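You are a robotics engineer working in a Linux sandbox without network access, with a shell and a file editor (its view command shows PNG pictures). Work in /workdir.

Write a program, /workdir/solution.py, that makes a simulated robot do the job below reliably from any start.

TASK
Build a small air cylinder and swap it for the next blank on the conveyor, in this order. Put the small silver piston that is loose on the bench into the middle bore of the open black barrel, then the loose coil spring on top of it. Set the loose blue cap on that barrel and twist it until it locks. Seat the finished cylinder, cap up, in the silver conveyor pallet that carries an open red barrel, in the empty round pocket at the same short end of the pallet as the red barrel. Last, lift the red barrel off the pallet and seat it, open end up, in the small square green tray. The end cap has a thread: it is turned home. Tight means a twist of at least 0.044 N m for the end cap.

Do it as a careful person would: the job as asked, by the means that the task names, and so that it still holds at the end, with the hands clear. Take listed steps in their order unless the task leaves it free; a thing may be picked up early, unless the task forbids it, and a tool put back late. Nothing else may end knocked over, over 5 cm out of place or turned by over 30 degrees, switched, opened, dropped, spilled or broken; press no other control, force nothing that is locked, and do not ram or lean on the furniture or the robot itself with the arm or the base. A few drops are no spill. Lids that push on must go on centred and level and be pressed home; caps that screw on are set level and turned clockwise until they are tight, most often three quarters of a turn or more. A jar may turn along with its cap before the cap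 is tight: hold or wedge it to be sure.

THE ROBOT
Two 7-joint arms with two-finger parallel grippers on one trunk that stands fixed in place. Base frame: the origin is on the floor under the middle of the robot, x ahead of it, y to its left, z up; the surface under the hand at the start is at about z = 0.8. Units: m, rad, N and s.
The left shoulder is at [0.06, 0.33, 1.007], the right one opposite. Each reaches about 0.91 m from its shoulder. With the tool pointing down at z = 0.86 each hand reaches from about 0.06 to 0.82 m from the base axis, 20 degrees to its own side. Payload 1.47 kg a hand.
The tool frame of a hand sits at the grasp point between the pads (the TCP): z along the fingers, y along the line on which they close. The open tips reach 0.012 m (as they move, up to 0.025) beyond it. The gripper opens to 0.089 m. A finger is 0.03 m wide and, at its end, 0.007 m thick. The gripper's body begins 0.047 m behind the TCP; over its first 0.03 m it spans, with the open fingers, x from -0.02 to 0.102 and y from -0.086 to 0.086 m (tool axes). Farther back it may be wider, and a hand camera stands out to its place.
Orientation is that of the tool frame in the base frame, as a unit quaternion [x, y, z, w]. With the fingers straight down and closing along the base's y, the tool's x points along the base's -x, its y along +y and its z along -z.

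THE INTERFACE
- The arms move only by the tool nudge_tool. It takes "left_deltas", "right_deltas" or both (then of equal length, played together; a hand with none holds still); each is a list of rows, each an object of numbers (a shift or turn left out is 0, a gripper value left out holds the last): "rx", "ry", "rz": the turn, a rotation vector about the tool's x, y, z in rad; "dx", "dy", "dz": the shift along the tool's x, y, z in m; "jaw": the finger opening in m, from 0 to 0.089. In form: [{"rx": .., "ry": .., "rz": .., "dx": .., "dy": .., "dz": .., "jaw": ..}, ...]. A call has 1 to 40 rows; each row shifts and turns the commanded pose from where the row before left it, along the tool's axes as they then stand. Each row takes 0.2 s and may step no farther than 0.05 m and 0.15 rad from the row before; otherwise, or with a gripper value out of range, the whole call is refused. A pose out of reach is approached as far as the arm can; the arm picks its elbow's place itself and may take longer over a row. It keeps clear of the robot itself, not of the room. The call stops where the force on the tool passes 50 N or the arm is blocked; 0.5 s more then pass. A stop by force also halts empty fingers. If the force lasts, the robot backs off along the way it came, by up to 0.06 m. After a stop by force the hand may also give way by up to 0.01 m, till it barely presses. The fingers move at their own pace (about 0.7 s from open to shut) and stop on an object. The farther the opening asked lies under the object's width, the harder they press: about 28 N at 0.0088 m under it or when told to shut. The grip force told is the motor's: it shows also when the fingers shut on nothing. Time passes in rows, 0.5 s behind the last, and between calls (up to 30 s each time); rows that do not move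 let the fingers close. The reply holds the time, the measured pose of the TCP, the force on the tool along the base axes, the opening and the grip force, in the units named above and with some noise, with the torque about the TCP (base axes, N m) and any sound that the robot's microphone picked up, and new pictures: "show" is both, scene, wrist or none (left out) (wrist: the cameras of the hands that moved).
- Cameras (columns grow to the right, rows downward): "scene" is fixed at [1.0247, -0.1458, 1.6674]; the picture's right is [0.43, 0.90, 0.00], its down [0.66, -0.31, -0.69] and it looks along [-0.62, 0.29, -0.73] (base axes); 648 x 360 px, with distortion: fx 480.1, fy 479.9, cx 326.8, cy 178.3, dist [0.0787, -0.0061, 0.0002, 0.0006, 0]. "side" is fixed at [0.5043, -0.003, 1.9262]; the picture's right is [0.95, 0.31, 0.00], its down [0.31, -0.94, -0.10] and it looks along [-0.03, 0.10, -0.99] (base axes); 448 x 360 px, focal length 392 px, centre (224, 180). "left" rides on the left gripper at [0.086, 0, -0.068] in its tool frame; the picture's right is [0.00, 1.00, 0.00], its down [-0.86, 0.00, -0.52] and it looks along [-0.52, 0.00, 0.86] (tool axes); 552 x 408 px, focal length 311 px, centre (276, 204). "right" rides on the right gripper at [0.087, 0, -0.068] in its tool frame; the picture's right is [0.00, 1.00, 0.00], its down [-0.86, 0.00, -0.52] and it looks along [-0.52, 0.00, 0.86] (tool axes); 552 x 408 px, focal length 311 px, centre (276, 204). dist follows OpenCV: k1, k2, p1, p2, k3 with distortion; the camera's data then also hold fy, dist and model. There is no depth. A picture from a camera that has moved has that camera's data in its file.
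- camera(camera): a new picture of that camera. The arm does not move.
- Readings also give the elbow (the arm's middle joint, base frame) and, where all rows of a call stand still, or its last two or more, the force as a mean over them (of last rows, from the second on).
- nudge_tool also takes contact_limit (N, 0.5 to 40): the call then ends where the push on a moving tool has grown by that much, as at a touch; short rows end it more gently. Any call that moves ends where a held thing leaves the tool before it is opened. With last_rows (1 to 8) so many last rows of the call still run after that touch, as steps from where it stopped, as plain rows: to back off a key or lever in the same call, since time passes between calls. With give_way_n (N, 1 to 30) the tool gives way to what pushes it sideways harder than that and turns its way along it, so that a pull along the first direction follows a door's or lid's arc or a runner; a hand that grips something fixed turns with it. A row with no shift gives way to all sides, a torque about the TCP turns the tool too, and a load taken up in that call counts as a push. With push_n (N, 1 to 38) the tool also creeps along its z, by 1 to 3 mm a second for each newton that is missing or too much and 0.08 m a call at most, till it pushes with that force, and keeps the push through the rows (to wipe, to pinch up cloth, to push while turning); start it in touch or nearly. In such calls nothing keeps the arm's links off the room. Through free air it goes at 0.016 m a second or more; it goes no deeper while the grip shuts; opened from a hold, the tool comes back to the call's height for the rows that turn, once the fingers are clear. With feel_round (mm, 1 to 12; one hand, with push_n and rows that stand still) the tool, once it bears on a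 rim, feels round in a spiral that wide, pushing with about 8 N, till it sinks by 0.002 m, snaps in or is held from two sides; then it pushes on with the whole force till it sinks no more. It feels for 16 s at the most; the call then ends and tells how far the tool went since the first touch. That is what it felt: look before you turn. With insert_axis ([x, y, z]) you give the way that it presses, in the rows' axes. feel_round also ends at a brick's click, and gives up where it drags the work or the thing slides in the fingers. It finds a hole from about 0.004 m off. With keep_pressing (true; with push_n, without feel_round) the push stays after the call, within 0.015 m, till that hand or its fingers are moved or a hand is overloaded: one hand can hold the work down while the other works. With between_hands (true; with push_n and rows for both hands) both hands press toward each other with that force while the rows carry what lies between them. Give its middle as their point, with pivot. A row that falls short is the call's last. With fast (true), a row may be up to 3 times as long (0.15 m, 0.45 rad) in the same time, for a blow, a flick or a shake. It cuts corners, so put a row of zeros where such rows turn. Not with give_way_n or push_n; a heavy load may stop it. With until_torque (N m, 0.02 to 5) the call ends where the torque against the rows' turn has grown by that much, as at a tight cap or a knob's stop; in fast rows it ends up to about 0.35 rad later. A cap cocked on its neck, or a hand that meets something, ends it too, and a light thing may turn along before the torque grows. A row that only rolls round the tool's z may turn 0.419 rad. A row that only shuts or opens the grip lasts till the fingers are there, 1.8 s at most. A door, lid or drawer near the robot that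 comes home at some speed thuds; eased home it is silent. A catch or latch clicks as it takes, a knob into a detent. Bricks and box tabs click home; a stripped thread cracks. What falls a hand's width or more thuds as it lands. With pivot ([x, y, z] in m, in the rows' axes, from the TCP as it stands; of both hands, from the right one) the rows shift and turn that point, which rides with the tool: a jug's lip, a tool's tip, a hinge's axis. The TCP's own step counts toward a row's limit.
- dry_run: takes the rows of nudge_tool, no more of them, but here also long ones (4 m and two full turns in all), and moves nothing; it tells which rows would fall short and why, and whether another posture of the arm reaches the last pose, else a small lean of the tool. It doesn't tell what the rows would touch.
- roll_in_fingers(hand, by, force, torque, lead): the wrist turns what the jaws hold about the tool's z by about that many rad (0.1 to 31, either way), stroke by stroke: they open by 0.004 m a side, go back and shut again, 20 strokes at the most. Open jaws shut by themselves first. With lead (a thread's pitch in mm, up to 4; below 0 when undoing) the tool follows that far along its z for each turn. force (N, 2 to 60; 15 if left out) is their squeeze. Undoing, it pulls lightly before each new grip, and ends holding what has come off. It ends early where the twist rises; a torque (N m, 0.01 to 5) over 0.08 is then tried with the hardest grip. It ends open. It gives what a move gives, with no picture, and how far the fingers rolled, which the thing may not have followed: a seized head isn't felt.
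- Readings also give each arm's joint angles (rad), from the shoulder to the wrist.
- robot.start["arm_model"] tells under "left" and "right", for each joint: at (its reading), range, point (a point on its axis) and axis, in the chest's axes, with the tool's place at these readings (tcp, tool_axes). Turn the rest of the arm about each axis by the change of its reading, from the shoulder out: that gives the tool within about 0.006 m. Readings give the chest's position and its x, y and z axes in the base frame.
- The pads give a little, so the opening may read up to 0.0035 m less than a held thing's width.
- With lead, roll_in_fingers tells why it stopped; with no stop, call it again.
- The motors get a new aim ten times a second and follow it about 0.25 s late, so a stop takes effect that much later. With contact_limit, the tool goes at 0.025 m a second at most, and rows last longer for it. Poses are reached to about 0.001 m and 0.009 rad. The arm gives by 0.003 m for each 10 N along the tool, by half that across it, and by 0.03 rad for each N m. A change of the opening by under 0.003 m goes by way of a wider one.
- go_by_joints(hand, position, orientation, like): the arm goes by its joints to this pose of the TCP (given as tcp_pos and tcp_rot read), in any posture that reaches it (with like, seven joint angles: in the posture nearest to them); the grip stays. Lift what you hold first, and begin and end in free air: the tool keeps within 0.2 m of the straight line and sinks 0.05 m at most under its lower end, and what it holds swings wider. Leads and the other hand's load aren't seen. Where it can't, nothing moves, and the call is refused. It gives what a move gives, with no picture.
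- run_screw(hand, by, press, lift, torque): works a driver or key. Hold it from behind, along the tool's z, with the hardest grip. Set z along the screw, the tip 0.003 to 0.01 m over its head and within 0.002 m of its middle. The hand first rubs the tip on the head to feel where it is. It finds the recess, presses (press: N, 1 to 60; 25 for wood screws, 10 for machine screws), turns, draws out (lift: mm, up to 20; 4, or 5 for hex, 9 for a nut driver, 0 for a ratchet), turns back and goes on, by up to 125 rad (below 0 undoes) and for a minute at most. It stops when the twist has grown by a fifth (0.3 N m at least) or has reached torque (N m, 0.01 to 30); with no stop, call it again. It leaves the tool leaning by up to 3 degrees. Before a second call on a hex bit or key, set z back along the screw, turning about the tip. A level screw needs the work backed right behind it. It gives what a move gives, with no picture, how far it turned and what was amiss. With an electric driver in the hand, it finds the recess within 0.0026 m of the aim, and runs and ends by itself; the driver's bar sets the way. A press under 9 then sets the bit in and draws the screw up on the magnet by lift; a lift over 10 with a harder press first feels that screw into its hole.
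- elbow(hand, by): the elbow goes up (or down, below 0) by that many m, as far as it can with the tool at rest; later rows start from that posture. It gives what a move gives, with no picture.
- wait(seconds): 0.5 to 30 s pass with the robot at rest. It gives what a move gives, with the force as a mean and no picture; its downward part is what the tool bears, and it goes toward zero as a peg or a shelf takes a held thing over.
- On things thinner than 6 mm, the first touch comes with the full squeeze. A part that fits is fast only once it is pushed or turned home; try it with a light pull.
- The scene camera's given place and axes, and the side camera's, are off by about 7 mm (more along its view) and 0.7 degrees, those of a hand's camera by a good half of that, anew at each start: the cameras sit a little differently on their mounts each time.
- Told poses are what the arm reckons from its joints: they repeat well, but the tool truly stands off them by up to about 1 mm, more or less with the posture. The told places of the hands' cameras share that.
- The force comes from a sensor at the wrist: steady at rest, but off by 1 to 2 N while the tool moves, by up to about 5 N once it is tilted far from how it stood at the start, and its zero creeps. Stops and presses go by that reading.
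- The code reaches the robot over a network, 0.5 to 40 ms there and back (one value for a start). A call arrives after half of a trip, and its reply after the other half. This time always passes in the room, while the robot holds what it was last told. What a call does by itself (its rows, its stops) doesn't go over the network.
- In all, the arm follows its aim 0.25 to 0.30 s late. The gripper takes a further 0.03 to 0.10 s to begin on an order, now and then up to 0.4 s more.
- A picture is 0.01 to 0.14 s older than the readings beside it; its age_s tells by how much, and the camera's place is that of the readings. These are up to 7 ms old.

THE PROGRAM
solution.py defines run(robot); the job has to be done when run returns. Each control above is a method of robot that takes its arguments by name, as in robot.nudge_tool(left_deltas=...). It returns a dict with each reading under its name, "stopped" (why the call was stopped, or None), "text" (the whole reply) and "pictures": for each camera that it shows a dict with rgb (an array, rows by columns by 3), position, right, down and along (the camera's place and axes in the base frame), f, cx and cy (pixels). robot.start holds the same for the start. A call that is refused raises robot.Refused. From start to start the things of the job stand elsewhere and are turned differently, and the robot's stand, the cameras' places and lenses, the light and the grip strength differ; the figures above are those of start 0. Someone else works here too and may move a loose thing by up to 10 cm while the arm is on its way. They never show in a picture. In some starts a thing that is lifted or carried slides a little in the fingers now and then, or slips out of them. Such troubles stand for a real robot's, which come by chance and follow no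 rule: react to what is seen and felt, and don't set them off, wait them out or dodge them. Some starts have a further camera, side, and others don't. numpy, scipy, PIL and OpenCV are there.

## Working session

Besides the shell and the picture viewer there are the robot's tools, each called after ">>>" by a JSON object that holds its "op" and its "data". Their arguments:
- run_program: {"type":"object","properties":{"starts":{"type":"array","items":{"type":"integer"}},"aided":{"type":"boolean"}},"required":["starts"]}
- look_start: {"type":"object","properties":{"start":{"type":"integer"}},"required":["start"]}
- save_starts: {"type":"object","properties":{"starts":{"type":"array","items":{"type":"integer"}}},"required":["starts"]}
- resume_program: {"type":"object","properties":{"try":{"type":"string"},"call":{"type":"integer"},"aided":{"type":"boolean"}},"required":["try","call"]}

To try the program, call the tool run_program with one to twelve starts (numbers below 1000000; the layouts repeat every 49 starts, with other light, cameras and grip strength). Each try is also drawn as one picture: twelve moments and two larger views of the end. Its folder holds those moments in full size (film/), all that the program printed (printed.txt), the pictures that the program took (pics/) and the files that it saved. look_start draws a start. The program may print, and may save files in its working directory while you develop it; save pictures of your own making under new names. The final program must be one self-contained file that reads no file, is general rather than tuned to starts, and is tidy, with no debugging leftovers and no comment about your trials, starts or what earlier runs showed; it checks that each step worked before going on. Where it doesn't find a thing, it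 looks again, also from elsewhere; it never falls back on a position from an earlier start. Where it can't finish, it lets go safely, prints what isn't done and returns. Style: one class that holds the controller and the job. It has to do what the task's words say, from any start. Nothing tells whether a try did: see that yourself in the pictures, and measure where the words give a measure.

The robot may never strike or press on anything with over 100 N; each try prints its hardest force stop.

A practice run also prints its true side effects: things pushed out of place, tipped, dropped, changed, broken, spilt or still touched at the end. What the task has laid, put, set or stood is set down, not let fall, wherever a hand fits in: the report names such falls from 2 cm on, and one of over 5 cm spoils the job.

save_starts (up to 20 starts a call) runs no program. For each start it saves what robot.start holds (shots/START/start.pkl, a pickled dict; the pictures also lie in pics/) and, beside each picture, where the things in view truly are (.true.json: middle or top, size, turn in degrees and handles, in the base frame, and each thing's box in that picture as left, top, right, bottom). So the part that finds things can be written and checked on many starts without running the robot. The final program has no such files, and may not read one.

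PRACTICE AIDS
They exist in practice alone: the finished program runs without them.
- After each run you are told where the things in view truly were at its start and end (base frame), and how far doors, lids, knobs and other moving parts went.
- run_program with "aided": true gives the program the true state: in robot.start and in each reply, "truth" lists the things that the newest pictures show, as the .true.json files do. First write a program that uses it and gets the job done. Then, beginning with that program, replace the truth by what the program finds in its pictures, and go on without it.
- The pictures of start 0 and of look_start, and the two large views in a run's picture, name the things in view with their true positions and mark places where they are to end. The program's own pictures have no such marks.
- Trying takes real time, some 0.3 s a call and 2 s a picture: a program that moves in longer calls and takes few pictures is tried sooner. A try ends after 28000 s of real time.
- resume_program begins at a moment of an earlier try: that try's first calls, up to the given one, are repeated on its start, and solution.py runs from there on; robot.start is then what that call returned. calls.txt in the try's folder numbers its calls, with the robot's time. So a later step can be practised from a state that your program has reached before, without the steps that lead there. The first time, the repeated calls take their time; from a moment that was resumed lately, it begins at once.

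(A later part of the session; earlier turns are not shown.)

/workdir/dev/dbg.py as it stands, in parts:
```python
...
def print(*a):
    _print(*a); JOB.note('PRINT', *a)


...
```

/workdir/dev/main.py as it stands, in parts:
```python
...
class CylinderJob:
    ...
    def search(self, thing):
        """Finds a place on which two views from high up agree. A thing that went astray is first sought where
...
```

```bash
cd /workdir; python - <<'EOF'
import glob,re,numpy as np
n=0
for f in sorted(glob.glob('runs/0*/say.txt')):
    if f.split('/')[1][:3] in ('039','040','041','042','043','045','028','029'): continue
    T=open(f).read().split('\n'); step=0
    n+= any('NOW' in l for l in T)
    for l in T:
        if 'STEP' in l: step+=1
        m=re.search(r'NOW (.*) (\[.*\]) tilt \d+ was (\[.*\])',l)
        if m:
            a,b=np.array(eval(m.group(2))),np.array(eval(m.group(3)))
            if 0.03<np.linalg.norm(a-b)<0.11 and abs(a[2]-b[2])<0.001 and ('barrel' in m.group(1) or 'tray' in m.group(1)): print(f.split('/')[1],'step',step,l.split()[0],m.group(1),np.round(np.linalg.norm(a-b),3))
print(n)
EOF
```

```text
030_start42 step 1 16.1 narrow-bore barrel 0.057
034_start35 step 1 37.0 narrow-bore barrel 0.077
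034_start41 step 1 35.1 narrow-bore barrel 0.086
035_start43 step 1 37.7 narrow-bore barrel 0.095
036_start62 step 1 35.0 narrow-bore barrel 0.094
036_start63 step 1 35.6 narrow-bore barrel 0.07
044_start94 step 1 53.2 narrow-bore barrel 0.06
044_start98 step 1 48.9 narrow-bore barrel 0.081
83
```

```bash
cd /workdir; ls; ls dev; wc dev/main.py; diff dev/main.py dev/main_v10.py
```

```text
__pycache__
dev
pics
runs
shots
solution.py
start0
base.py
brief.py
cal.py
cal2.py
cs.py
dbg.py
ds.py
e1.py
e10.py
e11.py
e12.py
e13.py
e14.py
e15.py
e16.py
e2.py
e3.py
e4.py
e5.py
e6.py
e7.py
e8.py
e9.py
edit.py
f1.py
leads.pkl
lib.py
logsheet.py
main.py
main_v1.py
main_v10.py
main_v2.py
main_v3.py
main_v4.py
main_v5.py
main_v6.py
main_v7.py
main_v8.py
main_v9.py
rings.py
sheet.py
silver.npy
t.py
t2.py
tab.py
top.py
vis.py
x1.py
x2.py
zoom.py
 1108  7230 58513 dev/main.py
20d19
< BUMPS = 2
439c438
<         self.loose, self.attempt, self.bumps = list(SILVER), 0, 0
---
>         self.loose, self.attempt = list(SILVER), 0
485d483
<         self.bumps += 'passed its limit' in (reply['stopped'] or '')
638,639c636
<         it was last, any other in the pictures at hand; then comes a look all round. A coloured patch far from
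<         where the thing left the hand is taken for something else."""
---
>         it was last, any other in the pictures at hand; then comes a look all round."""
642d638
<         far = 0.25 if thing.name in self.last_held and thing.colour else np.inf
653d648
<                 leads = [lead for lead in leads if flat_distance(lead.place, middle) < far]
854d848
<         self.last_held[thing.name] = self.pose()[0]
1072,1073c1066
<         """Tries a step again and again, unless the hand keeps bumping into something; tells whether it has worked."""
<         self.bumps = 0
---
>         """Tries a step again and again till it has worked; tells whether it has."""
1082,1083d1074
<             if self.bumps > BUMPS:
<                 break
```

```bash
cd /workdir; sed -n 1,420p dev/main.py
```

```text
"""Builds an air cylinder on the bench and swaps it for the blank on the conveyor pallet."""
from contextlib import suppress
from types import SimpleNamespace

import cv2
import numpy as np
from scipy.optimize import least_squares
from scipy.spatial.transform import Rotation

UP = np.array([0.0, 0.0, 1.0])
LEVEL = np.array([1.0, 1.0, 0.0])
BENCH = 0.8
AHEAD = np.array([0.45, 0.0, BENCH])
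SIDE = {'left': 1, 'right': -1}
STILL = {'dx': 0.0}
OPEN = 0.089
TIPS_TOGETHER = 0.022
CAMERA = np.array([0.087, 0.0, -0.068])
ATTEMPTS = 14
BUMPS = 2
SPIRAL = np.array([np.sqrt(k) * np.exp(2.4j * k) for k in (*range(20), 0)])


def part(name, **facts):
    """A thing's sizes in m, measured up from its base. A coloured thing is known by its silhouette from `foot`
    to `height`, a silver one by `rings` of (radius, height). It may stand at `levels` over the bench. From afar
    it scores at `least` so much, from near about `usual`. It is gripped `depth` under its top, and carried with
    some `slack` for sliding in the fingers. In the barrel it is known by the ring that it `shows`. Toppled, it
    `lies` with its middle so high and its axis so far over, or is known by all its `colours`."""
    plain = dict(colour=None, colours=(), rings=None, square=False, foot=0.0, levels=(0.0,), least=0.36, usual=1.0,
                 slack=0.0)
    return SimpleNamespace(**{**plain, 'name': name, **facts})


PISTON = part('piston', width=0.008, height=0.022, depth=0.015, least=0.15, usual=0.39, shows=(0.0025, 0.0245),
              rings=[(0.0079, 0.001), (0.0079, 0.004), (0.004, 0.022), (0.0015, 0.0225)], lies=(0.0062, 1.785))
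SPRING = part('spring', width=0.0153, height=0.016, depth=0.009, least=0.15, usual=0.46, shows=(0.0071, 0.023),
              rings=[(0.0078, 0.002), (0.0078, 0.014)], lies=(0.0077, np.pi / 2))
BARREL = part('black barrel', colour='black', width=0.04, height=0.025)
CAP = part('cap', colour='blue', width=0.04, foot=0.005, height=0.008, depth=0.006)
CYLINDER = part('cylinder', colour='blue', width=0.04, foot=0.026, height=0.029, depth=0.02, slack=0.012,
                levels=(0.0, 0.145, 0.185), colours=('blue', 'black'))
FALLEN_CYLINDER = part('cylinder', colour='black', width=0.04, height=0.029, least=0.2)
BLANK = part('red barrel', colour='red', width=0.04, foot=0.006, height=0.025, depth=0.0165, slack=0.012, least=0.2,
             levels=(0.145, 0.185, 0.0), colours=('red',))
TRAY = part('tray', colour='green', width=0.06, height=0.01, square=True)
POCKET = part('pocket', rings=[(0.021, 0.007)], height=0.007)
SILVER = (PISTON, SPRING)


# Geometry

def turn(vector):
    return Rotation.from_rotvec(vector).as_matrix()


def angle_between(a, b):
    return Rotation.from_matrix(a.T @ b).magnitude()


def flat_distance(a, b):
    return float(np.hypot(a[0] - b[0], a[1] - b[1]))


def shoulder(hand):
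    return np.array([0.06, 0.33 * SIDE[hand], 1.007])


def tip_reach(jaw):
    """How far the fingertips reach beyond the TCP at this opening."""
    return np.sqrt(0.055 ** 2 - (jaw / 2 - 0.009) ** 2) - 0.030


def arm_reach(z, tilt):
    """How far from its shoulder an arm can hold the TCP at this height, with the tool tilted outward."""
    wrist = z + 0.247 * np.cos(tilt) - 0.076 * np.sin(tilt) - 1.007
    return np.sqrt(0.635 ** 2 - wrist ** 2) + 0.247 * np.sin(tilt) + 0.076 * np.cos(tilt)


# Pictures

def as_view(picture, mount):
    rgb = picture['rgb'].astype(np.float32)
    axes = np.column_stack([picture['right'], picture['down'], picture['along']])
    view = SimpleNamespace(rgb=rgb, shade=cv2.GaussianBlur(np.log(rgb.mean(2) + 20), (0, 0), 0.6),
                           f=picture['f'], centre=np.array([picture['cx'], picture['cy']]) - 0.5,
                           told_origin=np.array(picture['position'], float),
                           told_axes=Rotation.from_matrix(axes).as_matrix())
    return mounted(view, mount)


def mounted(view, mount):
    """The view with its camera shifted and turned on its mount."""
    view.origin = view.told_origin + view.told_axes @ mount[:3]
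    view.axes = view.told_axes @ turn(mount[3:6])
    return view


def project(view, points):
    local = (points - view.origin) @ view.axes
    return view.centre + view.f * local[..., :2] / local[..., 2:]


def sample(image, pixels):
    """The picture's values at a grid of pixels; NaN outside of it."""
    return cv2.remap(image, pixels.astype(np.float32), None, cv2.INTER_CUBIC, borderValue=np.nan)


def from_above(view, image, centre, half, cell):
    """The picture laid on the level plane through `centre`; columns run along x, rows along y."""
    n = int(round(half / cell))
    plane = np.column_stack([[cell, 0, 0], [0, cell, 0], centre - [n * cell, n * cell, 0] - view.origin])
    lens = np.array([[view.f, 0, view.centre[0]], [0, view.f, view.centre[1]], [0, 0, 1]])
    return cv2.warpPerspective(image, lens @ view.axes.T @ plane, (2 * n + 1,) * 2,
                               flags=cv2.INTER_LINEAR | cv2.WARP_INVERSE_MAP, borderValue=np.nan)


def channel(view, colour):
    """A grey picture in which things of this colour are bright."""
    r, g, b = np.moveaxis(view.rgb, 2, 0)
    return {'black': -r, 'blue': b - 1.3 * r, 'red': r - g, 'green': g - (r + b) / 2}[colour]


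def tinted(view, colour):
    """1 where the picture has this colour, 0 elsewhere."""
    r, g, b = np.moveaxis(cv2.GaussianBlur(view.rgb, (0, 0), 1.0) + 6, 2, 0)
    return {'black': np.maximum(g, b) < 0.33 * np.percentile(g, 85), 'blue': (b > 1.7 * r) & (b > 1.3 * g),
            'red': r > 1.5 * np.maximum(g, b), 'green': g > 1.15 * np.maximum(r, b)}[colour].astype(np.float32)


def painted(view):
    return np.max([tinted(view, colour) for colour in ('black', 'blue', 'red', 'green')], 0)


def detail(view):
    """Near 1 where the picture has fine detail; near 0 on plain faces and along straight seams."""
    corners = np.abs(cv2.cornerMinEigenVal(view.shade, 5))
    return corners / (corners + 0.022 ** 2 + 6 * np.percentile(corners, 15))


def slopes(flat):
    return np.nan_to_num(cv2.Sobel(flat, -1, 1, 0) + 1j * cv2.Sobel(flat, -1, 0, 1)) / 8


def edge_field(view, centre, half, cell):
    """The edges on the level plane through `centre`, as complex numbers up to 1 that hold twice their direction."""
    slope = slopes(from_above(view, view.shade, centre, half, cell))
    return slope ** 2 / (np.abs(slope) ** 2 + (0.03 * cell * view.f / np.linalg.norm(view.origin - centre)) ** 2)


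def ring_mean(flat, inner, outer, cell, unseen=0.0):
    """For each cell, the mean over a ring round it."""
    n = int(outer / cell) + 1
    radius = np.hypot(*np.mgrid[-n:n + 1, -n:n + 1]) * cell
    kernel = ((radius >= inner) & (radius <= outer)).astype(np.float32)
    return cv2.filter2D(np.nan_to_num(flat, nan=unseen), -1, kernel / kernel.sum())


def peaks(score, centre, cell, count=1, apart=0.02):
    """The best cells of a score laid round `centre`, as (place, score)."""
    score, found = np.array(score, np.float32), []
    for _ in range(count):
        row, column = np.unravel_index(score.argmax(), score.shape)
        found.append((centre + np.array([column - len(score) // 2, row - len(score) // 2, 0]) * cell, score.max()))
        cv2.circle(score, (int(column), int(row)), int(apart / cell), -1, -1)
    return found


def ring_scores(view, rings, centre, half, cell):
    """For each place round `centre`, how well the picture's edges follow these (radius, height) rings."""
    pixel = np.linalg.norm(view.origin - centre) / view.f
    scores = []
    for radius, height in rings:
        n = int(np.ceil((radius + 2 * pixel) / cell))
        edge = edge_field(view, centre + height * UP, (round(half / cell) + n) * cell, cell)
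        y, x = np.mgrid[-n:n + 1, -n:n + 1] * cell
        weight = np.exp(-0.5 * ((np.hypot(x, y) - radius) / (0.6 * pixel)) ** 2)
        kernel = weight / weight.sum() * np.exp(2j * np.arctan2(y, x))
        score = cv2.filter2D(edge.real, -1, kernel.real) + cv2.filter2D(edge.imag, -1, kernel.imag)
        scores.append(score[n:-n, n:-n])
    return np.mean(scores, 0)


def patch_scores(view, thing, centre, half, cell):
    """For each place round `centre`, how much it looks like a lone patch of the thing's colour and size."""
    radius, n = thing.width / 2, int(1.1 * thing.width / cell) + 1
    flat = from_above(view, tinted(view, thing.colour), centre + (thing.foot + thing.height) / 2 * UP,
                      (round(half / cell) + n) * cell, cell)
    score = ring_mean(flat, 0.35 * radius, radius, cell) - ring_mean(flat, 1.3 * radius, 2.2 * radius, cell, 0.3)
    return score[n:-n, n:-n]


def outline(view, thing, place):
    """Points on an upright thing's silhouette, from its base, with tangents and outward normals."""
    radius, eye = thing.width / 2, view.origin - place
    angle, along = np.linspace(0, 2 * np.pi, 72, endpoint=False), np.zeros(72)
    if thing.square:
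        slope = slopes(from_above(view, channel(view, thing.colour), place, 0.8 * thing.width, 0.001))
        yaw = np.angle(np.sum(slope ** 4 / (np.abs(slope) ** 2 + 1))) / 4
        angle, along = yaw + np.repeat(np.arange(4), 18) * np.pi / 2, np.tile(np.linspace(-0.85, 0.85, 18), 4) * radius
    outward = np.column_stack([np.cos(angle), np.sin(angle), 0 * angle])
    tangent = np.cross(UP, outward)
    heights = np.where(outward @ eye > radius, thing.foot, thing.height)
    points = radius * outward + along[:, None] * tangent + heights[:, None] * UP
    distance = np.hypot(*eye[:2])
    if distance > 1.2 * radius and thing.height - thing.foot > 0.015:
        angle = np.arctan2(eye[1], eye[0]) + np.repeat([-1, 1], 6) * np.arccos(radius / distance)
        sides = np.column_stack([np.cos(angle), np.sin(angle), 0 * angle])
        heights = np.tile(np.linspace(thing.foot, thing.height, 8)[1:-1], 2)
        points = np.vstack([points, radius * sides + heights[:, None] * UP])
        outward, tangent = np.vstack([outward, sides]), np.vstack([tangent, np.tile(UP, (12, 1))])
    return points, tangent, outward


def find_edges(view, thing, place, reach):
    """The silhouette's points and, for each, the strongest edge within `reach` pixels of where it should show."""
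    points, tangent, outward = outline(view, thing, place)
    pixels = project(view, place + points)
    normal = (project(view, place + points + 1e-4 * tangent) - pixels) @ [[0, -1], [1, 0]]
    normal *= np.sign(np.sum((project(view, place + points + 1e-4 * outward) - pixels) * normal, 1))[:, None]
    normal /= np.linalg.norm(normal, axis=1, keepdims=True) + 1e-12
    steps = np.arange(-reach - 1, reach + 1.01, 0.125)
    profile = sample(channel(view, thing.colour), pixels[:, None] + steps[:, None] * normal[:, None])
    drop = np.nan_to_num(profile[:, :-16] - profile[:, 16:])
    found = pixels + steps[8:-8][drop.argmax(1), None] * normal
    clear = drop.max(1) > max(8.0, 0.25 * np.percentile(drop.max(1), 75))
    return SimpleNamespace(view=view, points=points[clear], pixels=found[clear], normal=normal[clear], count=len(clear))


def edge_misses(edges, place, bias):
    return np.concatenate([np.sum((e.pixels - project(e.view, place + e.points)) * e.normal, 1) - bias for e in edges])


def fit_outline(views, thing, guess, half, free_height):
    """Fits a thing's place to its silhouettes; also tells the share of the outline that agrees."""
    place, bias, share = np.array(guess, float), 0.0, 0.0
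    stiffness = [0.02, 1e3] if free_height else [1e3, 2]
    for reach in (max(3.0, min(half, 0.005) * views[0].f / np.linalg.norm(views[0].origin - place)), 3, 2):
        edges = [find_edges(v, thing, place, reach) for v in views]
        if sum(len(e.points) for e in edges) < 12:
            return place, 0.0

        def misses(x):
            return np.r_[edge_misses(edges, place + x[:3] / 1000, x[3]), x[2:] * stiffness]
        result = least_squares(misses, [0, 0, 0, bias], loss='cauchy', f_scale=reach / 4)
        place, bias = place + result.x[:3] / 1000, result.x[3]
        share = np.sum(np.abs(result.fun[:-2]) < 1.0) / sum(e.count for e in edges)
    return (place if free_height else np.r_[place[:2], guess[2]]), float(share)


def fit_rings(views, rings, guess, half):
    cell = max(half / 100, np.linalg.norm(views[0].origin - guess) / views[0].f / 4)
    return peaks(np.mean([ring_scores(view, rings, guess, half, cell) for view in views], 0), guess, cell)[0]


def fit(views, thing, guess, half, free_height=False):
    """A thing's place within about `half` of a guess, and how well it fits there, from 0 to 1."""
    if thing.rings:
        return fit_rings(views, thing.rings, guess, half)
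    starts = [(guess, half)]
    if half > 0.005:
        patch = peaks(sum(patch_scores(view, thing, guess, half, 0.001) for view in views), guess, 0.001)[0][0]
        rim = fit_rings(views, [(thing.width / 2, thing.height)], guess, half)[0]
        starts += [(patch, half), (rim, half), (rim, 0.0)]
    return max((fit_outline(views, thing, *start, free_height) for start in starts), key=lambda item: item[1])


def fit_mount(views, thing, guess):
    """Fits the camera's offset on its mount together with the place of a round thing seen in all views."""
    places, x = [fit([view], thing, guess, 0.02, True)[0] for view in views], np.zeros(9)
    for reach in (4, 3, 2):
        edges = [find_edges(view, thing, place, reach) for view, place in zip(views, places)]

        def misses(y):
            for view in views:
                mounted(view, y[:6] / 1000)
            return np.r_[edge_misses(edges, guess + np.r_[y[6:8], 0] / 1000, y[8]), y[:6] / [2, 2, 2, 3.5, 3.5, 3.5]]
        result = least_squares(misses, x, loss='cauchy', f_scale=reach ** 2 / 8)
        x = result.x
        places = [guess + np.r_[x[6:8], 0] / 1000] * len(views)
    return x[:6] / 1000, places[0], float(np.sum(np.abs(result.fun[:-6]) < 1.2) / sum(e.count for e in edges))


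def contours(thing, eye):
    """The curves that a silver part shows to an eye, in the part's own axes and from its middle."""
    share = np.linspace(-0.5, 0.5, 60)
    angle = np.arctan2(eye[1], eye[0]) + np.pi * share * (2 if thing is SPRING else 1)
    ring = np.column_stack([np.cos(angle), np.sin(angle), 0 * angle])
    if thing is SPRING:
        return np.array([0.0072 * ring + height * UP for height in np.linspace(-0.007, 0.007, 8)])
    rims = [radius * ring + height * UP for radius, height in ((0.0079, -0.011), (0.0079, -0.007), (0.004, 0.011))]
    return np.array(rims + [0.004 * ring[end] + (0.003 + 0.015 * share[:, None]) * UP for end in (0, -1)])


def cast(points, eye):
    """Where an eye sees points on the level plane through their origin."""
    return (points - (points - eye) * points[..., 2:] / (points[..., 2:] - eye[2]))[..., :2]


def stencil(curves, eye, n, cell):
    """The edges that curves cast from an eye. An edge that runs on straight beyond them counts against them."""
    flat = cast(curves, eye) @ [1, 1j] / cell
    along, drawn = np.gradient(flat, axis=1), np.zeros((2 * n + 1,) * 2, np.complex64)
    for beyond, weight in ((0.0, -1.0), (-0.018, 0.5), (0.018, 0.5)):
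        at = flat + along / np.abs(along) * beyond / cell + (n + 0.5) * (1 + 1j)
        np.add.at(drawn, (at.imag.astype(int), at.real.astype(int)), weight * along ** 2 / np.abs(along))
    return np.dstack([drawn.real, drawn.imag]) / np.float32(np.abs(along).sum())


def fit_toppled(views, thing, guess, half):
    """Fits a silver part that lies on its side; tells its place, how well it fits and where its top points."""
    cell, n, centre, fits = 0.0005, 72, guess + thing.lies[0] * UP, []
    fields = [edge_field(view, centre, half + n * cell, cell) for view in views]
    fields = [cv2.GaussianBlur(np.dstack([f.real, f.imag]).astype(np.float32), (0, 0), 0.8) for f in fields]
    for heading in np.radians(np.arange(0, 360, 5)):
        axes, scores = turn(heading * UP) @ turn([0, thing.lies[1], 0]), []
        for view, field in zip(views, fields):
            eye = view.origin - centre
            scores.append(cv2.matchTemplate(field, stencil(contours(thing, eye @ axes) @ axes.T, eye, n, cell),
                                            cv2.TM_CCORR))
        fits.append((*peaks(np.mean(scores, 0), guess, cell)[0], axes[:, 2]))
    return max(fits, key=lambda item: item[1])


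def fit_fallen(views, thing, guess, half):
    """Fits a barrel that lies on its side or stands on either end; tells its middle, how well it fits and its axis."""
    cell, n, centre, fits = 0.001, 45, guess + 0.016 * UP, []
    masks = [np.nan_to_num(from_above(view, np.max([tinted(view, colour) for colour in thing.colours], 0),
                                      centre, half + n * cell, cell)) for view in views]
    rims = np.array([[np.cos(a) * thing.width, np.sin(a) * thing.width, end * thing.height]
                     for a in np.linspace(0, 2 * np.pi, 40) for end in (-1, 1)]) / 2
    for axes in [np.eye(3)] + [turn(a * UP) @ turn([0, np.pi / 2, 0]) for a in np.radians(np.arange(0, 180, 4))]:
        points, scores = rims @ axes.T, []
        middle = guess - points[:, 2].min() * UP
        for view, mask in zip(views, masks):
            hull = cv2.convexHull(np.int32(cast(points + middle - centre, view.origin - centre) / cell + n + 0.5))
            drawn = cv2.fillConvexPoly(np.zeros((2 * n + 1,) * 2, np.float32), hull, 1.0)
            scores.append(cv2.matchTemplate(mask, drawn, cv2.TM_CCOEFF_NORMED))
        fits.append((*peaks(np.mean(scores, 0), middle, cell)[0], axes[:, 2]))
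    return max(fits, key=lambda item: item[1])


def shows_top(view, thing, middle, axis):
    """Whether a barrel's end is its top: the cylinder's is blue, the red barrel's is not plain."""
    face = np.mgrid[-0.011:0.011:15j, -0.011:0.011:15j].T @ np.linalg.svd([axis])[2][1:]
    pixels = project(view, middle + thing.height / 2 * axis + face)
    if thing is CYLINDER:
        return np.mean(sample(tinted(view, thing.colour), pixels)) > 0.5
    return np.std(sample(np.log(view.rgb[..., 0] + 20), pixels)) > 0.13


def relief(views, place):
    """How much of a place's surroundings shows bright edges that lie off the bench, as those of fixtures do."""
    half, cell, n = 0.08, 0.001, 80
    edges, stray = [], 1.0
    for view in views:
        shade, parts = (from_above(view, image, place, half, cell) for image in (view.shade, painted(view)))
        edges.append(np.float32(np.abs(slopes(shade)) > 0.04))
        bright = cv2.dilate(np.nan_to_num(shade), np.ones((9, 9))) > np.nanmedian(shade[60:-60, 60:-60]) - 0.35
        stray = stray * bright * (1 - cv2.dilate(np.nan_to_num(parts, nan=1), np.ones((7, 7))))
    shared = np.min([cv2.dilate(edge, np.ones((5, 5))) for edge in edges], 0)
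    return float(ring_mean(stray * np.max(edges, 0) * (1 - shared), 0.025, half, cell)[n, n])


def speck_scores(view, busy, centre, half, cell):
    """For each place round `centre`, how much it looks like a small, round, shiny thing on the bright bench."""
    shade = from_above(view, view.shade, centre, half, cell)
    bright = (shade > cv2.dilate(cv2.blur(np.nan_to_num(shade), (11, 11)), np.ones((47, 47))) - 0.5).astype(np.float32)
    coloured = from_above(view, painted(view), centre, half, cell)
    rings = np.max([ring_scores(view, kind.rings, centre, half, cell) / kind.usual for kind in SILVER], 0)
    return (rings * ring_mean(busy, 0, 0.008, cell) * (1 - ring_mean(busy, 0.015, 0.022, cell, 0.3))
            * ring_mean(bright, 0.012, 0.03, cell) * (1 - ring_mean(coloured, 0, 0.016, cell, 1.0)) ** 2)


def spot(view, thing):
    """The places where a view from high up seems to show the thing."""
    found, cell, half = [], 0.001 if thing in SILVER else 0.0015, 0.42
    for level in thing.levels:
        centre = (view.origin + 0.3 * view.axes[:, 2]) * LEVEL + (BENCH + level) * UP
        busy = from_above(view, detail(view), centre + 0.008 * UP, half, cell)
        scores = (speck_scores(view, busy, centre, half, cell) if thing in SILVER
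                  else patch_scores(view, thing, centre, half, cell))
        inner = max(0.85 * thing.width, 0.025)
        scores *= 1 - ring_mean(busy, inner, inner + 0.025, cell, 0.3)
        for place, score in peaks(scores, centre, cell, 5 if thing in SILVER else 3, max(thing.width, 0.02)):
            if thing.colour and score > thing.least:
                place, match = fit([view], thing, place, 0.005, level > 0)
                score *= match
            if score > thing.least and abs(place[2] - centre[2]) < 0.03:
                found.append(SimpleNamespace(place=place, score=score, view=view))
    return found + (spot(view, FALLEN_CYLINDER) if thing is CYLINDER else [])


def obstacles(view, centre, half, cell):
    """For each place round `centre`, how much seems to stand there; 1 where the view does not reach."""
    busy, dark = (from_above(view, image, centre, half, cell) for image in (detail(view), tinted(view, 'black')))
    dark = cv2.morphologyEx(np.nan_to_num(dark), cv2.MORPH_OPEN, np.ones((round(0.012 / cell),) * 2))
    return ring_mean(np.maximum(busy, dark), 0, 0.01, cell, 1.0)


def clutter(view, place, width, axes):
    """How much stands where the fingers would come down on a thing of this width."""
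    cell, n = 0.002, 40
    across = axes[:, 1] * (width / 2 + 0.016)
    fingers = np.array([[side * across + x * np.cross(axes[:, 1], UP) for x in (-0.01, 0, 0.01)] for side in (-1, 1)])
    return float(sample(obstacles(view, place + 0.02 * UP, n * cell, cell), n + fingers[..., :2] / cell).mean())


def crowding(view, start, end):
    """The most that seems to stand in the way of a hand that skims the bench from one thing to another."""
    cell, n, middle = 0.002, 130, (start + end) / 2
    lane = np.zeros((2 * n + 1,) * 2, np.uint8)
    ends = [tuple(int(v) for v in n + (place - middle)[:2] / cell) for place in (start, end)]
    cv2.line(lane, *ends, 1, int(0.07 / cell))
    for point in ends:
        cv2.circle(lane, point, int(0.038 / cell), 0, -1)
    return float(np.max(lane * obstacles(view, middle + 0.012 * UP, n * cell, cell)))


def glint(view, place, radius, height):
```

```bash
cd /workdir; sed -n 420,780p dev/main.py
```

```text
def glint(view, place, radius, height):
    """The usual brightness along a level ring, which may be a little wider or narrower than told."""
    angle = np.linspace(0, 2 * np.pi, 40, endpoint=False)
    ring = np.column_stack([np.cos(angle), np.sin(angle), 0 * angle])
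    points = place + height * UP + ring * (radius + np.array([-0.0008, 0, 0.0008]))[:, None, None]
    return float(np.median(sample(view.shade, project(view, points)).max(0)))


class CylinderJob:
    """Drives the two arms through the job, looking before and after each step."""

    def __init__(self, robot):
        self.robot = robot
        self.reading = dict(robot.start)
        self.hand, self.tilt, self.strained = None, 0.0, False
        self.goal = {hand: self.pose(hand) for hand in SIDE}
        self.held, self.depot, self.offered = None, None, None
        self.mount, self.sag, self.view, self.overviews = {}, {}, None, []
        self.places, self.last_seen, self.last_held, self.strikes = {}, {}, {}, []
        self.loose, self.attempt, self.bumps = list(SILVER), 0, 0
        for hand in SIDE:
            self.keep(as_view(robot.start['pictures'][hand], np.zeros(6)), 150)

    # Moving

    def pose(self, hand=None):
        hand = hand or self.hand
        return (np.array(self.reading[hand + '_tcp_pos'], float),
                Rotation.from_quat(self.reading[hand + '_tcp_rot']).as_matrix())

    def bearing(self, place):
        x, y, _ = place - shoulder(self.hand)
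        return np.arctan2(y, x)

    def facing(self, place, swing, tilt=0.0):
        """Fingers-down tool axes with the camera `swing` degrees round from the shoulder's side of a place."""
        heading = self.bearing(place) + SIDE[self.hand] * np.radians(swing)
        return turn(heading * UP) @ turn([0, tilt, 0]) @ np.diag([-1.0, 1.0, -1.0])

    def stance(self, place, swing=0, lean=0.0):
        """The tool axes for work at a place; a tilted tool points away from the shoulder."""
        return self.facing(place, (180 if self.tilt else 70) + swing, self.tilt + lean)

    def heading(self, place, axes, wrist=0.0):
        """The heading of tool axes, unwrapped to lie near the one that this angle of the last joint gives."""
        near = self.bearing(place) + np.pi + SIDE[self.hand] * wrist
        return near + (np.arctan2(-axes[0, 1], axes[1, 1]) - near + np.pi) % (2 * np.pi) - np.pi

    def in_reach(self, place, axes):
        """The nearest place at the same height where the arm can hold these axes."""
        out = (place - shoulder(self.hand)) * LEVEL
        distance = np.linalg.norm(out)
        return place + out * (np.clip(distance, 0.2, arm_reach(place[2], np.arcsin(axes[2, 0]))) / distance - 1)

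    def tips_on(self, place, axes, jaw):
        """Where the TCP reads when the fingertips are over a place, with their lowest corners level with it."""
        sine = axes[2, 0]
        corner = (0.015 - 0.02 * abs(sine)) * abs(sine)
        return place - axes @ [-0.02 * sine, 0, tip_reach(jaw)] + (corner + self.sag.get(self.hand, 0.0)) * UP

    def nudge(self, rows, **options):
        """Plays rows; tells whether they were stopped early."""
        reply = self.robot.nudge_tool(**{self.hand + '_deltas': rows}, **options)
        self.reading.update(reply)
        self.strained = 'out of reach' in reply['text']
        self.bumps += 'passed its limit' in (reply['stopped'] or '')
        if reply['stopped'] or self.strained or 'push_n' in options:
            self.goal[self.hand] = self.pose()
        if self.held and self.reading[self.hand + '_opening'] < self.held.thing.width - 0.004:
            name, self.held = self.held.thing.name, None
            self.last_seen[name] = self.last_held[name] = self.pose()[0]
            raise RuntimeError(f'the {name} slipped out of the fingers')
        if self.strained:
            raise RuntimeError('a pose is out of reach')
        return bool(reply['stopped'])

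    def move(self, place, axes=None, jaw=None, step=0.045, rest=0, **options):
        """Moves the TCP along a straight line; tells whether it was stopped on the way."""
        start, first = self.goal[self.hand]
        wrist = self.reading[self.hand + '_joint angles'][6]
        swing = 0.0 if axes is None else self.heading(place, axes) - self.heading(start, first, wrist)
        axes = first if axes is None else axes
        lean = Rotation.from_matrix(first.T @ turn(-swing * UP) @ axes).as_rotvec()
        count = int(max(np.linalg.norm(place - start) / step, (abs(swing) + np.linalg.norm(lean)) / 0.14)) + 1
        path = [turn(swing * s * UP) @ first @ turn(lean * s) for s in np.linspace(0, 1, count + 1)]
        rows = []
        for before, after in zip(path, path[1:]):
            values = np.r_[before.T @ (place - start) / count, Rotation.from_matrix(before.T @ after).as_rotvec()]
            rows.append(dict(zip(('dx', 'dy', 'dz', 'rx', 'ry', 'rz'), values.tolist())))
        if jaw is not None:
            rows[0]['jaw'] = float(jaw)
        rows += [STILL] * rest
        self.goal[self.hand] = (np.array(place, float), axes)
        return any(self.nudge(rows[i:i + 40], **options) for i in range(0, len(rows), 40))

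    def sweep(self, place, axes=None, jaw=None, **options):
        """Moves through what should be free air."""
        if self.move(place, axes, jaw, **options):
            raise RuntimeError('the hand was stopped on its way')

    def go(self, place, axes=None, jaw=None):
        """Moves through free air and comes to rest; takes up any offset that a touch left in the commanded pose."""
        for _ in range(2):
            self.sweep(place, axes, jaw, rest=2)
            (at, now), axes = self.pose(), self.goal[self.hand][1]
            if np.linalg.norm(at - place) < 0.0014 and angle_between(now, axes) < 0.012:
                return
            self.goal[self.hand] = (at, now)

    def lift(self, distance):
        self.sweep(self.goal[self.hand][0] + distance * UP, step=0.012)

    def lower(self, distance, force, step=0.001):
        """Goes straight down till something is touched; tells whether it was."""
        return self.move(self.goal[self.hand][0] - distance * UP, step=step, contact_limit=force)

    def hang(self):
        """How far the fingertips, or what they hold, may hang under the TCP."""
        return max(0.025, self.held.thing.slack - (self.goal[self.hand][1] @ self.held.point)[2] if self.held else 0.0)

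    def travel(self, place, axes, jaw=None):
        """Goes to a pose over whatever lies between: the parts on the bench, or the conveyor."""
        start, first = self.goal[self.hand]
        clear = BENCH + self.hang() + (0.22 if max(start[2], place[2]) > BENCH + 0.18 else 0.048)
        if start[2] < clear - 0.002:
            self.sweep(self.in_reach(np.r_[start[:2], clear], first))
        if place[2] < clear - 0.002:
            self.sweep(self.in_reach(np.r_[place[:2], clear], axes), axes, jaw)
        self.go(place, axes, jaw)

    def set_jaw(self, jaw):
        self.nudge([{'jaw': float(jaw)}] + [STILL] * 3)

    def park(self):
        """Takes the hand up and out to its own side."""
        place = shoulder(self.hand) + [0.27, 0.23 * SIDE[self.hand], 0.2]
        self.travel(place, self.facing(place, 120), OPEN)

    def unwind(self):
        """Takes an arm that is wound up or out of reach up and, by its joints, back to its first posture."""
        (at, axes), first = self.pose(), self.robot.start
        with suppress(RuntimeError):
            self.sweep(self.in_reach(np.r_[at[:2], max(at[2], BENCH + 0.3)], axes))
        if self.pose()[0][2] > BENCH + 0.25:
            with suppress(self.robot.Refused):
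                self.reading.update(self.robot.go_by_joints(
                    hand=self.hand, position=first[self.hand + '_tcp_pos'], orientation=first[self.hand + '_tcp_rot'],
                    like=first[self.hand + '_joint angles']))
            self.goal[self.hand] = self.pose()

    def use(self, hand):
        """Makes this the working hand, with the other one parked."""
        if hand != self.hand:
            self.hand = 'left' if hand == 'right' else 'right'
            self.park()
            self.hand = hand

    def use_hand_for(self, mark, *others, tilts=(0.0,)):
        """Takes the hand that reaches all these things, with the least tilt of the tool that lets it, and
        calibrates its camera on the first of them."""
        places = [self.find(thing) for thing in (mark, *others)]
        for tilt in tilts:
            spare = {hand: min(arm_reach(p[2] + 0.1, tilt) - flat_distance(p, shoulder(hand)) for p in places)
                     for hand in SIDE}
            hand = self.hand if spare[self.hand] > 0.08 else max(SIDE, key=spare.get)
            if spare[hand] > 0.02:
                self.use(hand)
                self.tilt = tilt
                return self.calibrate(mark)
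        for thing in (mark, *others):
            self.miss(thing)
        raise RuntimeError('no hand reaches that far')

    # Looking

    def look(self):
        picture = self.robot.camera(camera=self.hand)['pictures'][self.hand]
        self.view = as_view(picture, self.mount.get(self.hand, np.zeros(6)))
        return self.view

    def look_at(self, place, axes, height, slant=None, aside=0.0):
        """Takes a picture with the TCP `height` over a place, or shifted so that the line of sight has this slant."""
        station = place + height * UP + aside * axes[:, 1]
        if slant is not None:
            ahead, camera = np.cross(axes[:, 1], UP), axes @ CAMERA
            slant = max(slant - np.arcsin(axes[2, 0]), -0.15)
            station -= ahead * (ahead @ camera + (height + camera[2]) * np.tan(slant))
        self.travel(self.in_reach(station, axes), axes, OPEN)
        return self.look()

    def keep(self, view, swing):
        view.swing, view.time = swing, self.reading['time_s']
        self.overviews.append(view)
        return view

    def overview(self, place, swing):
        """Takes and keeps a picture of a place's surroundings from a safe height, or from as near as the arm gets."""
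        ease = {hand: abs(flat_distance(place, shoulder(hand)) - 0.44) for hand in SIDE}
        if ease.get(self.hand, 1.0) > 0.2:
            self.use(min(SIDE, key=ease.get))
        try:
            self.look_at(place, self.facing(place, swing), min(0.27, BENCH + 0.38 - place[2]), slant=0.4)
        except RuntimeError:
            self.look()
            self.recover()
        return self.keep(self.view, swing)

    def is_open(self, lead):
        """Tells whether a lead is in the work space, is no other thing's place and hasn't proved empty."""
        taken = [place for name, place in self.places.items() if name not in (POCKET.name, TRAY.name)]
        empty = [time for place, time in self.strikes if flat_distance(lead.place, place) < 0.015]
        reach = 0.85 if lead.place[2] > BENCH else 0.68
        return (lead.place[0] > 0.2 and min(flat_distance(lead.place, shoulder(hand)) for hand in SIDE) < reach
                and all(flat_distance(lead.place, place) > 0.015 for place in taken)
                and len(empty) < 2 and all(time < lead.view.time for time in empty))

    def search(self, thing):
        """Finds a place on which two views from high up agree. A thing that went astray is first sought where
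        it was last, any other in the pictures at hand; then comes a look all round. A coloured patch far from
        where the thing left the hand is taken for something else."""
        middle = self.last_held.get(thing.name, self.places.get(BARREL.name, AHEAD))
        near = 0.15 if thing.name in self.last_held else 0.3
        far = 0.25 if thing.name in self.last_held and thing.colour else np.inf
        grid = sorted((np.array([x, y, BENCH + thing.levels[0]]) for x in (0.35, 0.55) for y in (-0.3, 0.0, 0.25, 0.5)),
                      key=lambda place: flat_distance(place, middle))
        lookouts = [(place, swing) for swing in (60, 150) for place in grid]
        views = self.overviews[:2] + self.overviews[2:][-4:]
        if thing.name in self.last_seen:
            lookouts[:0] = [(np.r_[self.last_seen[thing.name][:2], BENCH], swing) for swing in (60, 150)]
            views = []
        leads = [lead for view in views for lead in spot(view, thing)]
        for lookout in lookouts:
            for _ in range(3):
                leads = [lead for lead in leads if flat_distance(lead.place, middle) < far]
                lead = max(filter(self.is_open, leads), default=None,
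                           key=lambda item: item.score / (1 + (flat_distance(item.place, middle) / near) ** 2))
                if not lead:
                    break
                fresh = spot(self.overview(lead.place, 210 - lead.view.swing), thing)
                for other in sorted(fresh, key=lambda item: -item.score):
                    if np.linalg.norm(other.place - lead.place) < (0.06 if lead.place[2] > BENCH else 0.018):
                        return other.place
                self.strikes.append((lead.place, self.reading['time_s']))
                leads += fresh
            leads += spot(self.overview(*lookout), thing)
        self.strikes = []
        raise RuntimeError(f'the {thing.name} is nowhere to be seen')

    def search_pocket(self):
        """Finds the empty pocket next to the red barrel: those at the pallet's other end are twice as far off."""
        blank = self.locate(BLANK)
        for swing in (0, 30, 90 if not self.tilt else -30):
            view = self.look_at(blank, self.stance(blank, swing), 0.16, slant=0.44)
            for place, score in peaks(ring_scores(view, POCKET.rings, blank, 0.09, 0.0004), blank, 0.0004, 4):
                if score > 0.4 and 0.045 < flat_distance(place, blank) < 0.09:
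                    return place
        raise RuntimeError('there is no empty pocket beside the red barrel')

    def find(self, thing):
        """Roughly where a thing's base is."""
        if thing.name not in self.places:
            self.places[thing.name] = self.search_pocket() if thing is POCKET else self.search(thing)
        return self.places[thing.name]

    def miss(self, thing):
        """Gives up a thing's place; returns the trouble to raise."""
        self.last_seen[thing.name] = self.places.pop(thing.name)
        self.strikes.append((self.last_seen[thing.name], self.reading['time_s']))
        return RuntimeError(f'the {thing.name} is not where it was seen')

    def fresh_swing(self):
        """A further swing for the looks of this attempt, so that no attempt sees just what the last one saw."""
        return 15 * (self.attempt % 3)

    def calibrate(self, thing):
        """Finds how this hand's camera sits on its mount, from views all round a thing on the bench, and feels
        on that thing how far the hand hangs under its readings."""
        if self.hand not in self.mount:
            place = self.find(thing)
            poses = [(50, 0.175, None, -0.04), (50, 0.09, None, 0.0), (110, 0.10, 0.25, 0.0),
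                     (170, 0.09, None, 0.0), (170, 0.175, 0.25, 0.04)]
            views = [self.look_at(place, self.facing(place, swing + self.fresh_swing()), *pose)
                     for swing, *pose in poses]
            mount, place, share = fit_mount(views, thing, place)
            if share < 0.72:
                raise self.miss(thing)
            self.mount[self.hand], self.places[thing.name] = mount, place
        if self.hand not in self.sag:
            rise = min(self.feel_top(thing, self.find(thing)) for _ in range(2))
            if rise == -np.inf:
                raise self.miss(thing)
            self.sag[self.hand] = rise if abs(rise) < 0.003 else 0.0

    def examine(self, thing, place):
        """Takes a close look at a place, and if need be a second one; tells just where the thing stands there,
        if it does. The height of a thing that stands above the bench is felt."""
        raised = thing is BLANK or (thing is not POCKET and place[2] > BENCH + 0.002)
        for swing, slant in ((0, 0.25), (25 if self.tilt else 60, 0.45)):
            views = [self.look_at(place, self.stance(place, swing), 0.1 if thing is TRAY else 0.08, slant)]
            found, score = fit(views, thing, place, 0.012, raised)
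            if score > 0.52 and (not thing.colours or shows_top(views[0], thing, found + thing.height / 2 * UP, UP)):
                break
        else:
            return None
        if raised:
            rise = self.feel_top(thing, found)
            return fit(views, thing, found + rise * UP, 0.003)[0] if rise > -np.inf else None
        return found

    def identify(self, thing, place):
        """Like `examine`, for the silver parts: these look like each other and like bolts, and they may have
        toppled. The hand only goes down where the bench is bare."""
        views = [self.look_at(place, self.stance(place, swing + self.fresh_swing()), 0.24, 0.4) for swing in (0, 90)]
        if relief(views, np.r_[place[:2], BENCH]) > 0.06:
            return None
        views = [self.look_at(place, self.stance(place, swing + self.fresh_swing()), 0.08, slant)
                 for swing, slant in ((80, None), (0, None), (0, 0.25))]
        kind, found, score = max(((kind, *fit(views, kind, place, 0.012)) for kind in self.loose),
                                 key=lambda item: item[2] / item[0].usual)
        if score < 0.8 * kind.usual:
            middle, lying, top = fit_toppled(views, thing, place, 0.012)
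            if lying > 0.38 * max(score / kind.usual, 0.45):
                self.stand_up(thing, middle, top)
                raise RuntimeError(f'the {thing.name} had toppled')
        if score < 0.55 * kind.usual:
            return None
        if kind is not thing:
            del self.places[thing.name]
            self.places[kind.name] = found
            raise RuntimeError(f'that is the {kind.name}, not the {thing.name}')
        return found

    def inspect_fallen(self, thing, place):
        """Looks whether a barrel has fallen over or onto its head, and if so turns it toward upright."""
        self.tilt, place = 0.0, np.r_[place[:2], BENCH]
        views = [self.look_at(place, self.stance(place, swing), 0.09, 0.7) for swing in (0, 60, 120)]
        place = np.r_[fit_fallen(views, thing, place, 0.025)[0][:2], BENCH]
        middle, score, axis = fit_fallen(views, thing, place, 0.005)
        view = max(views, key=lambda item: abs((item.origin - middle) @ axis))
        axis = axis * np.sign((view.origin - middle) @ axis)
        top = axis if shows_top(view, thing, middle, axis) else -axis
        own = max(np.nanmean(from_above(item, tinted(item, thing.colour), middle, 0.035, 0.001)) for item in views)
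        if score > 0.6 and own > 0.008 and top[2] < 0.5:
            self.stand_up(thing, np.r_[middle[:2], BENCH], top if top[2] > -0.5 else place - shoulder(self.hand))
            raise RuntimeError(f'the {thing.name} had fallen over')

    def locate(self, thing):
        """Just where a thing's base is. A place that a close look does not bear out is given up."""
        place = self.find(thing)
        try:
            found = (self.identify if thing in SILVER else self.examine)(thing, place)
            if found is None and thing.colours and place[2] < BENCH + 0.02:
                self.inspect_fallen(thing, place)
        except RuntimeError:
            if self.places.get(thing.name) is place:
                self.miss(thing)
            raise
        if found is None:
            raise self.miss(thing)
        self.places[thing.name] = found
        return found
```

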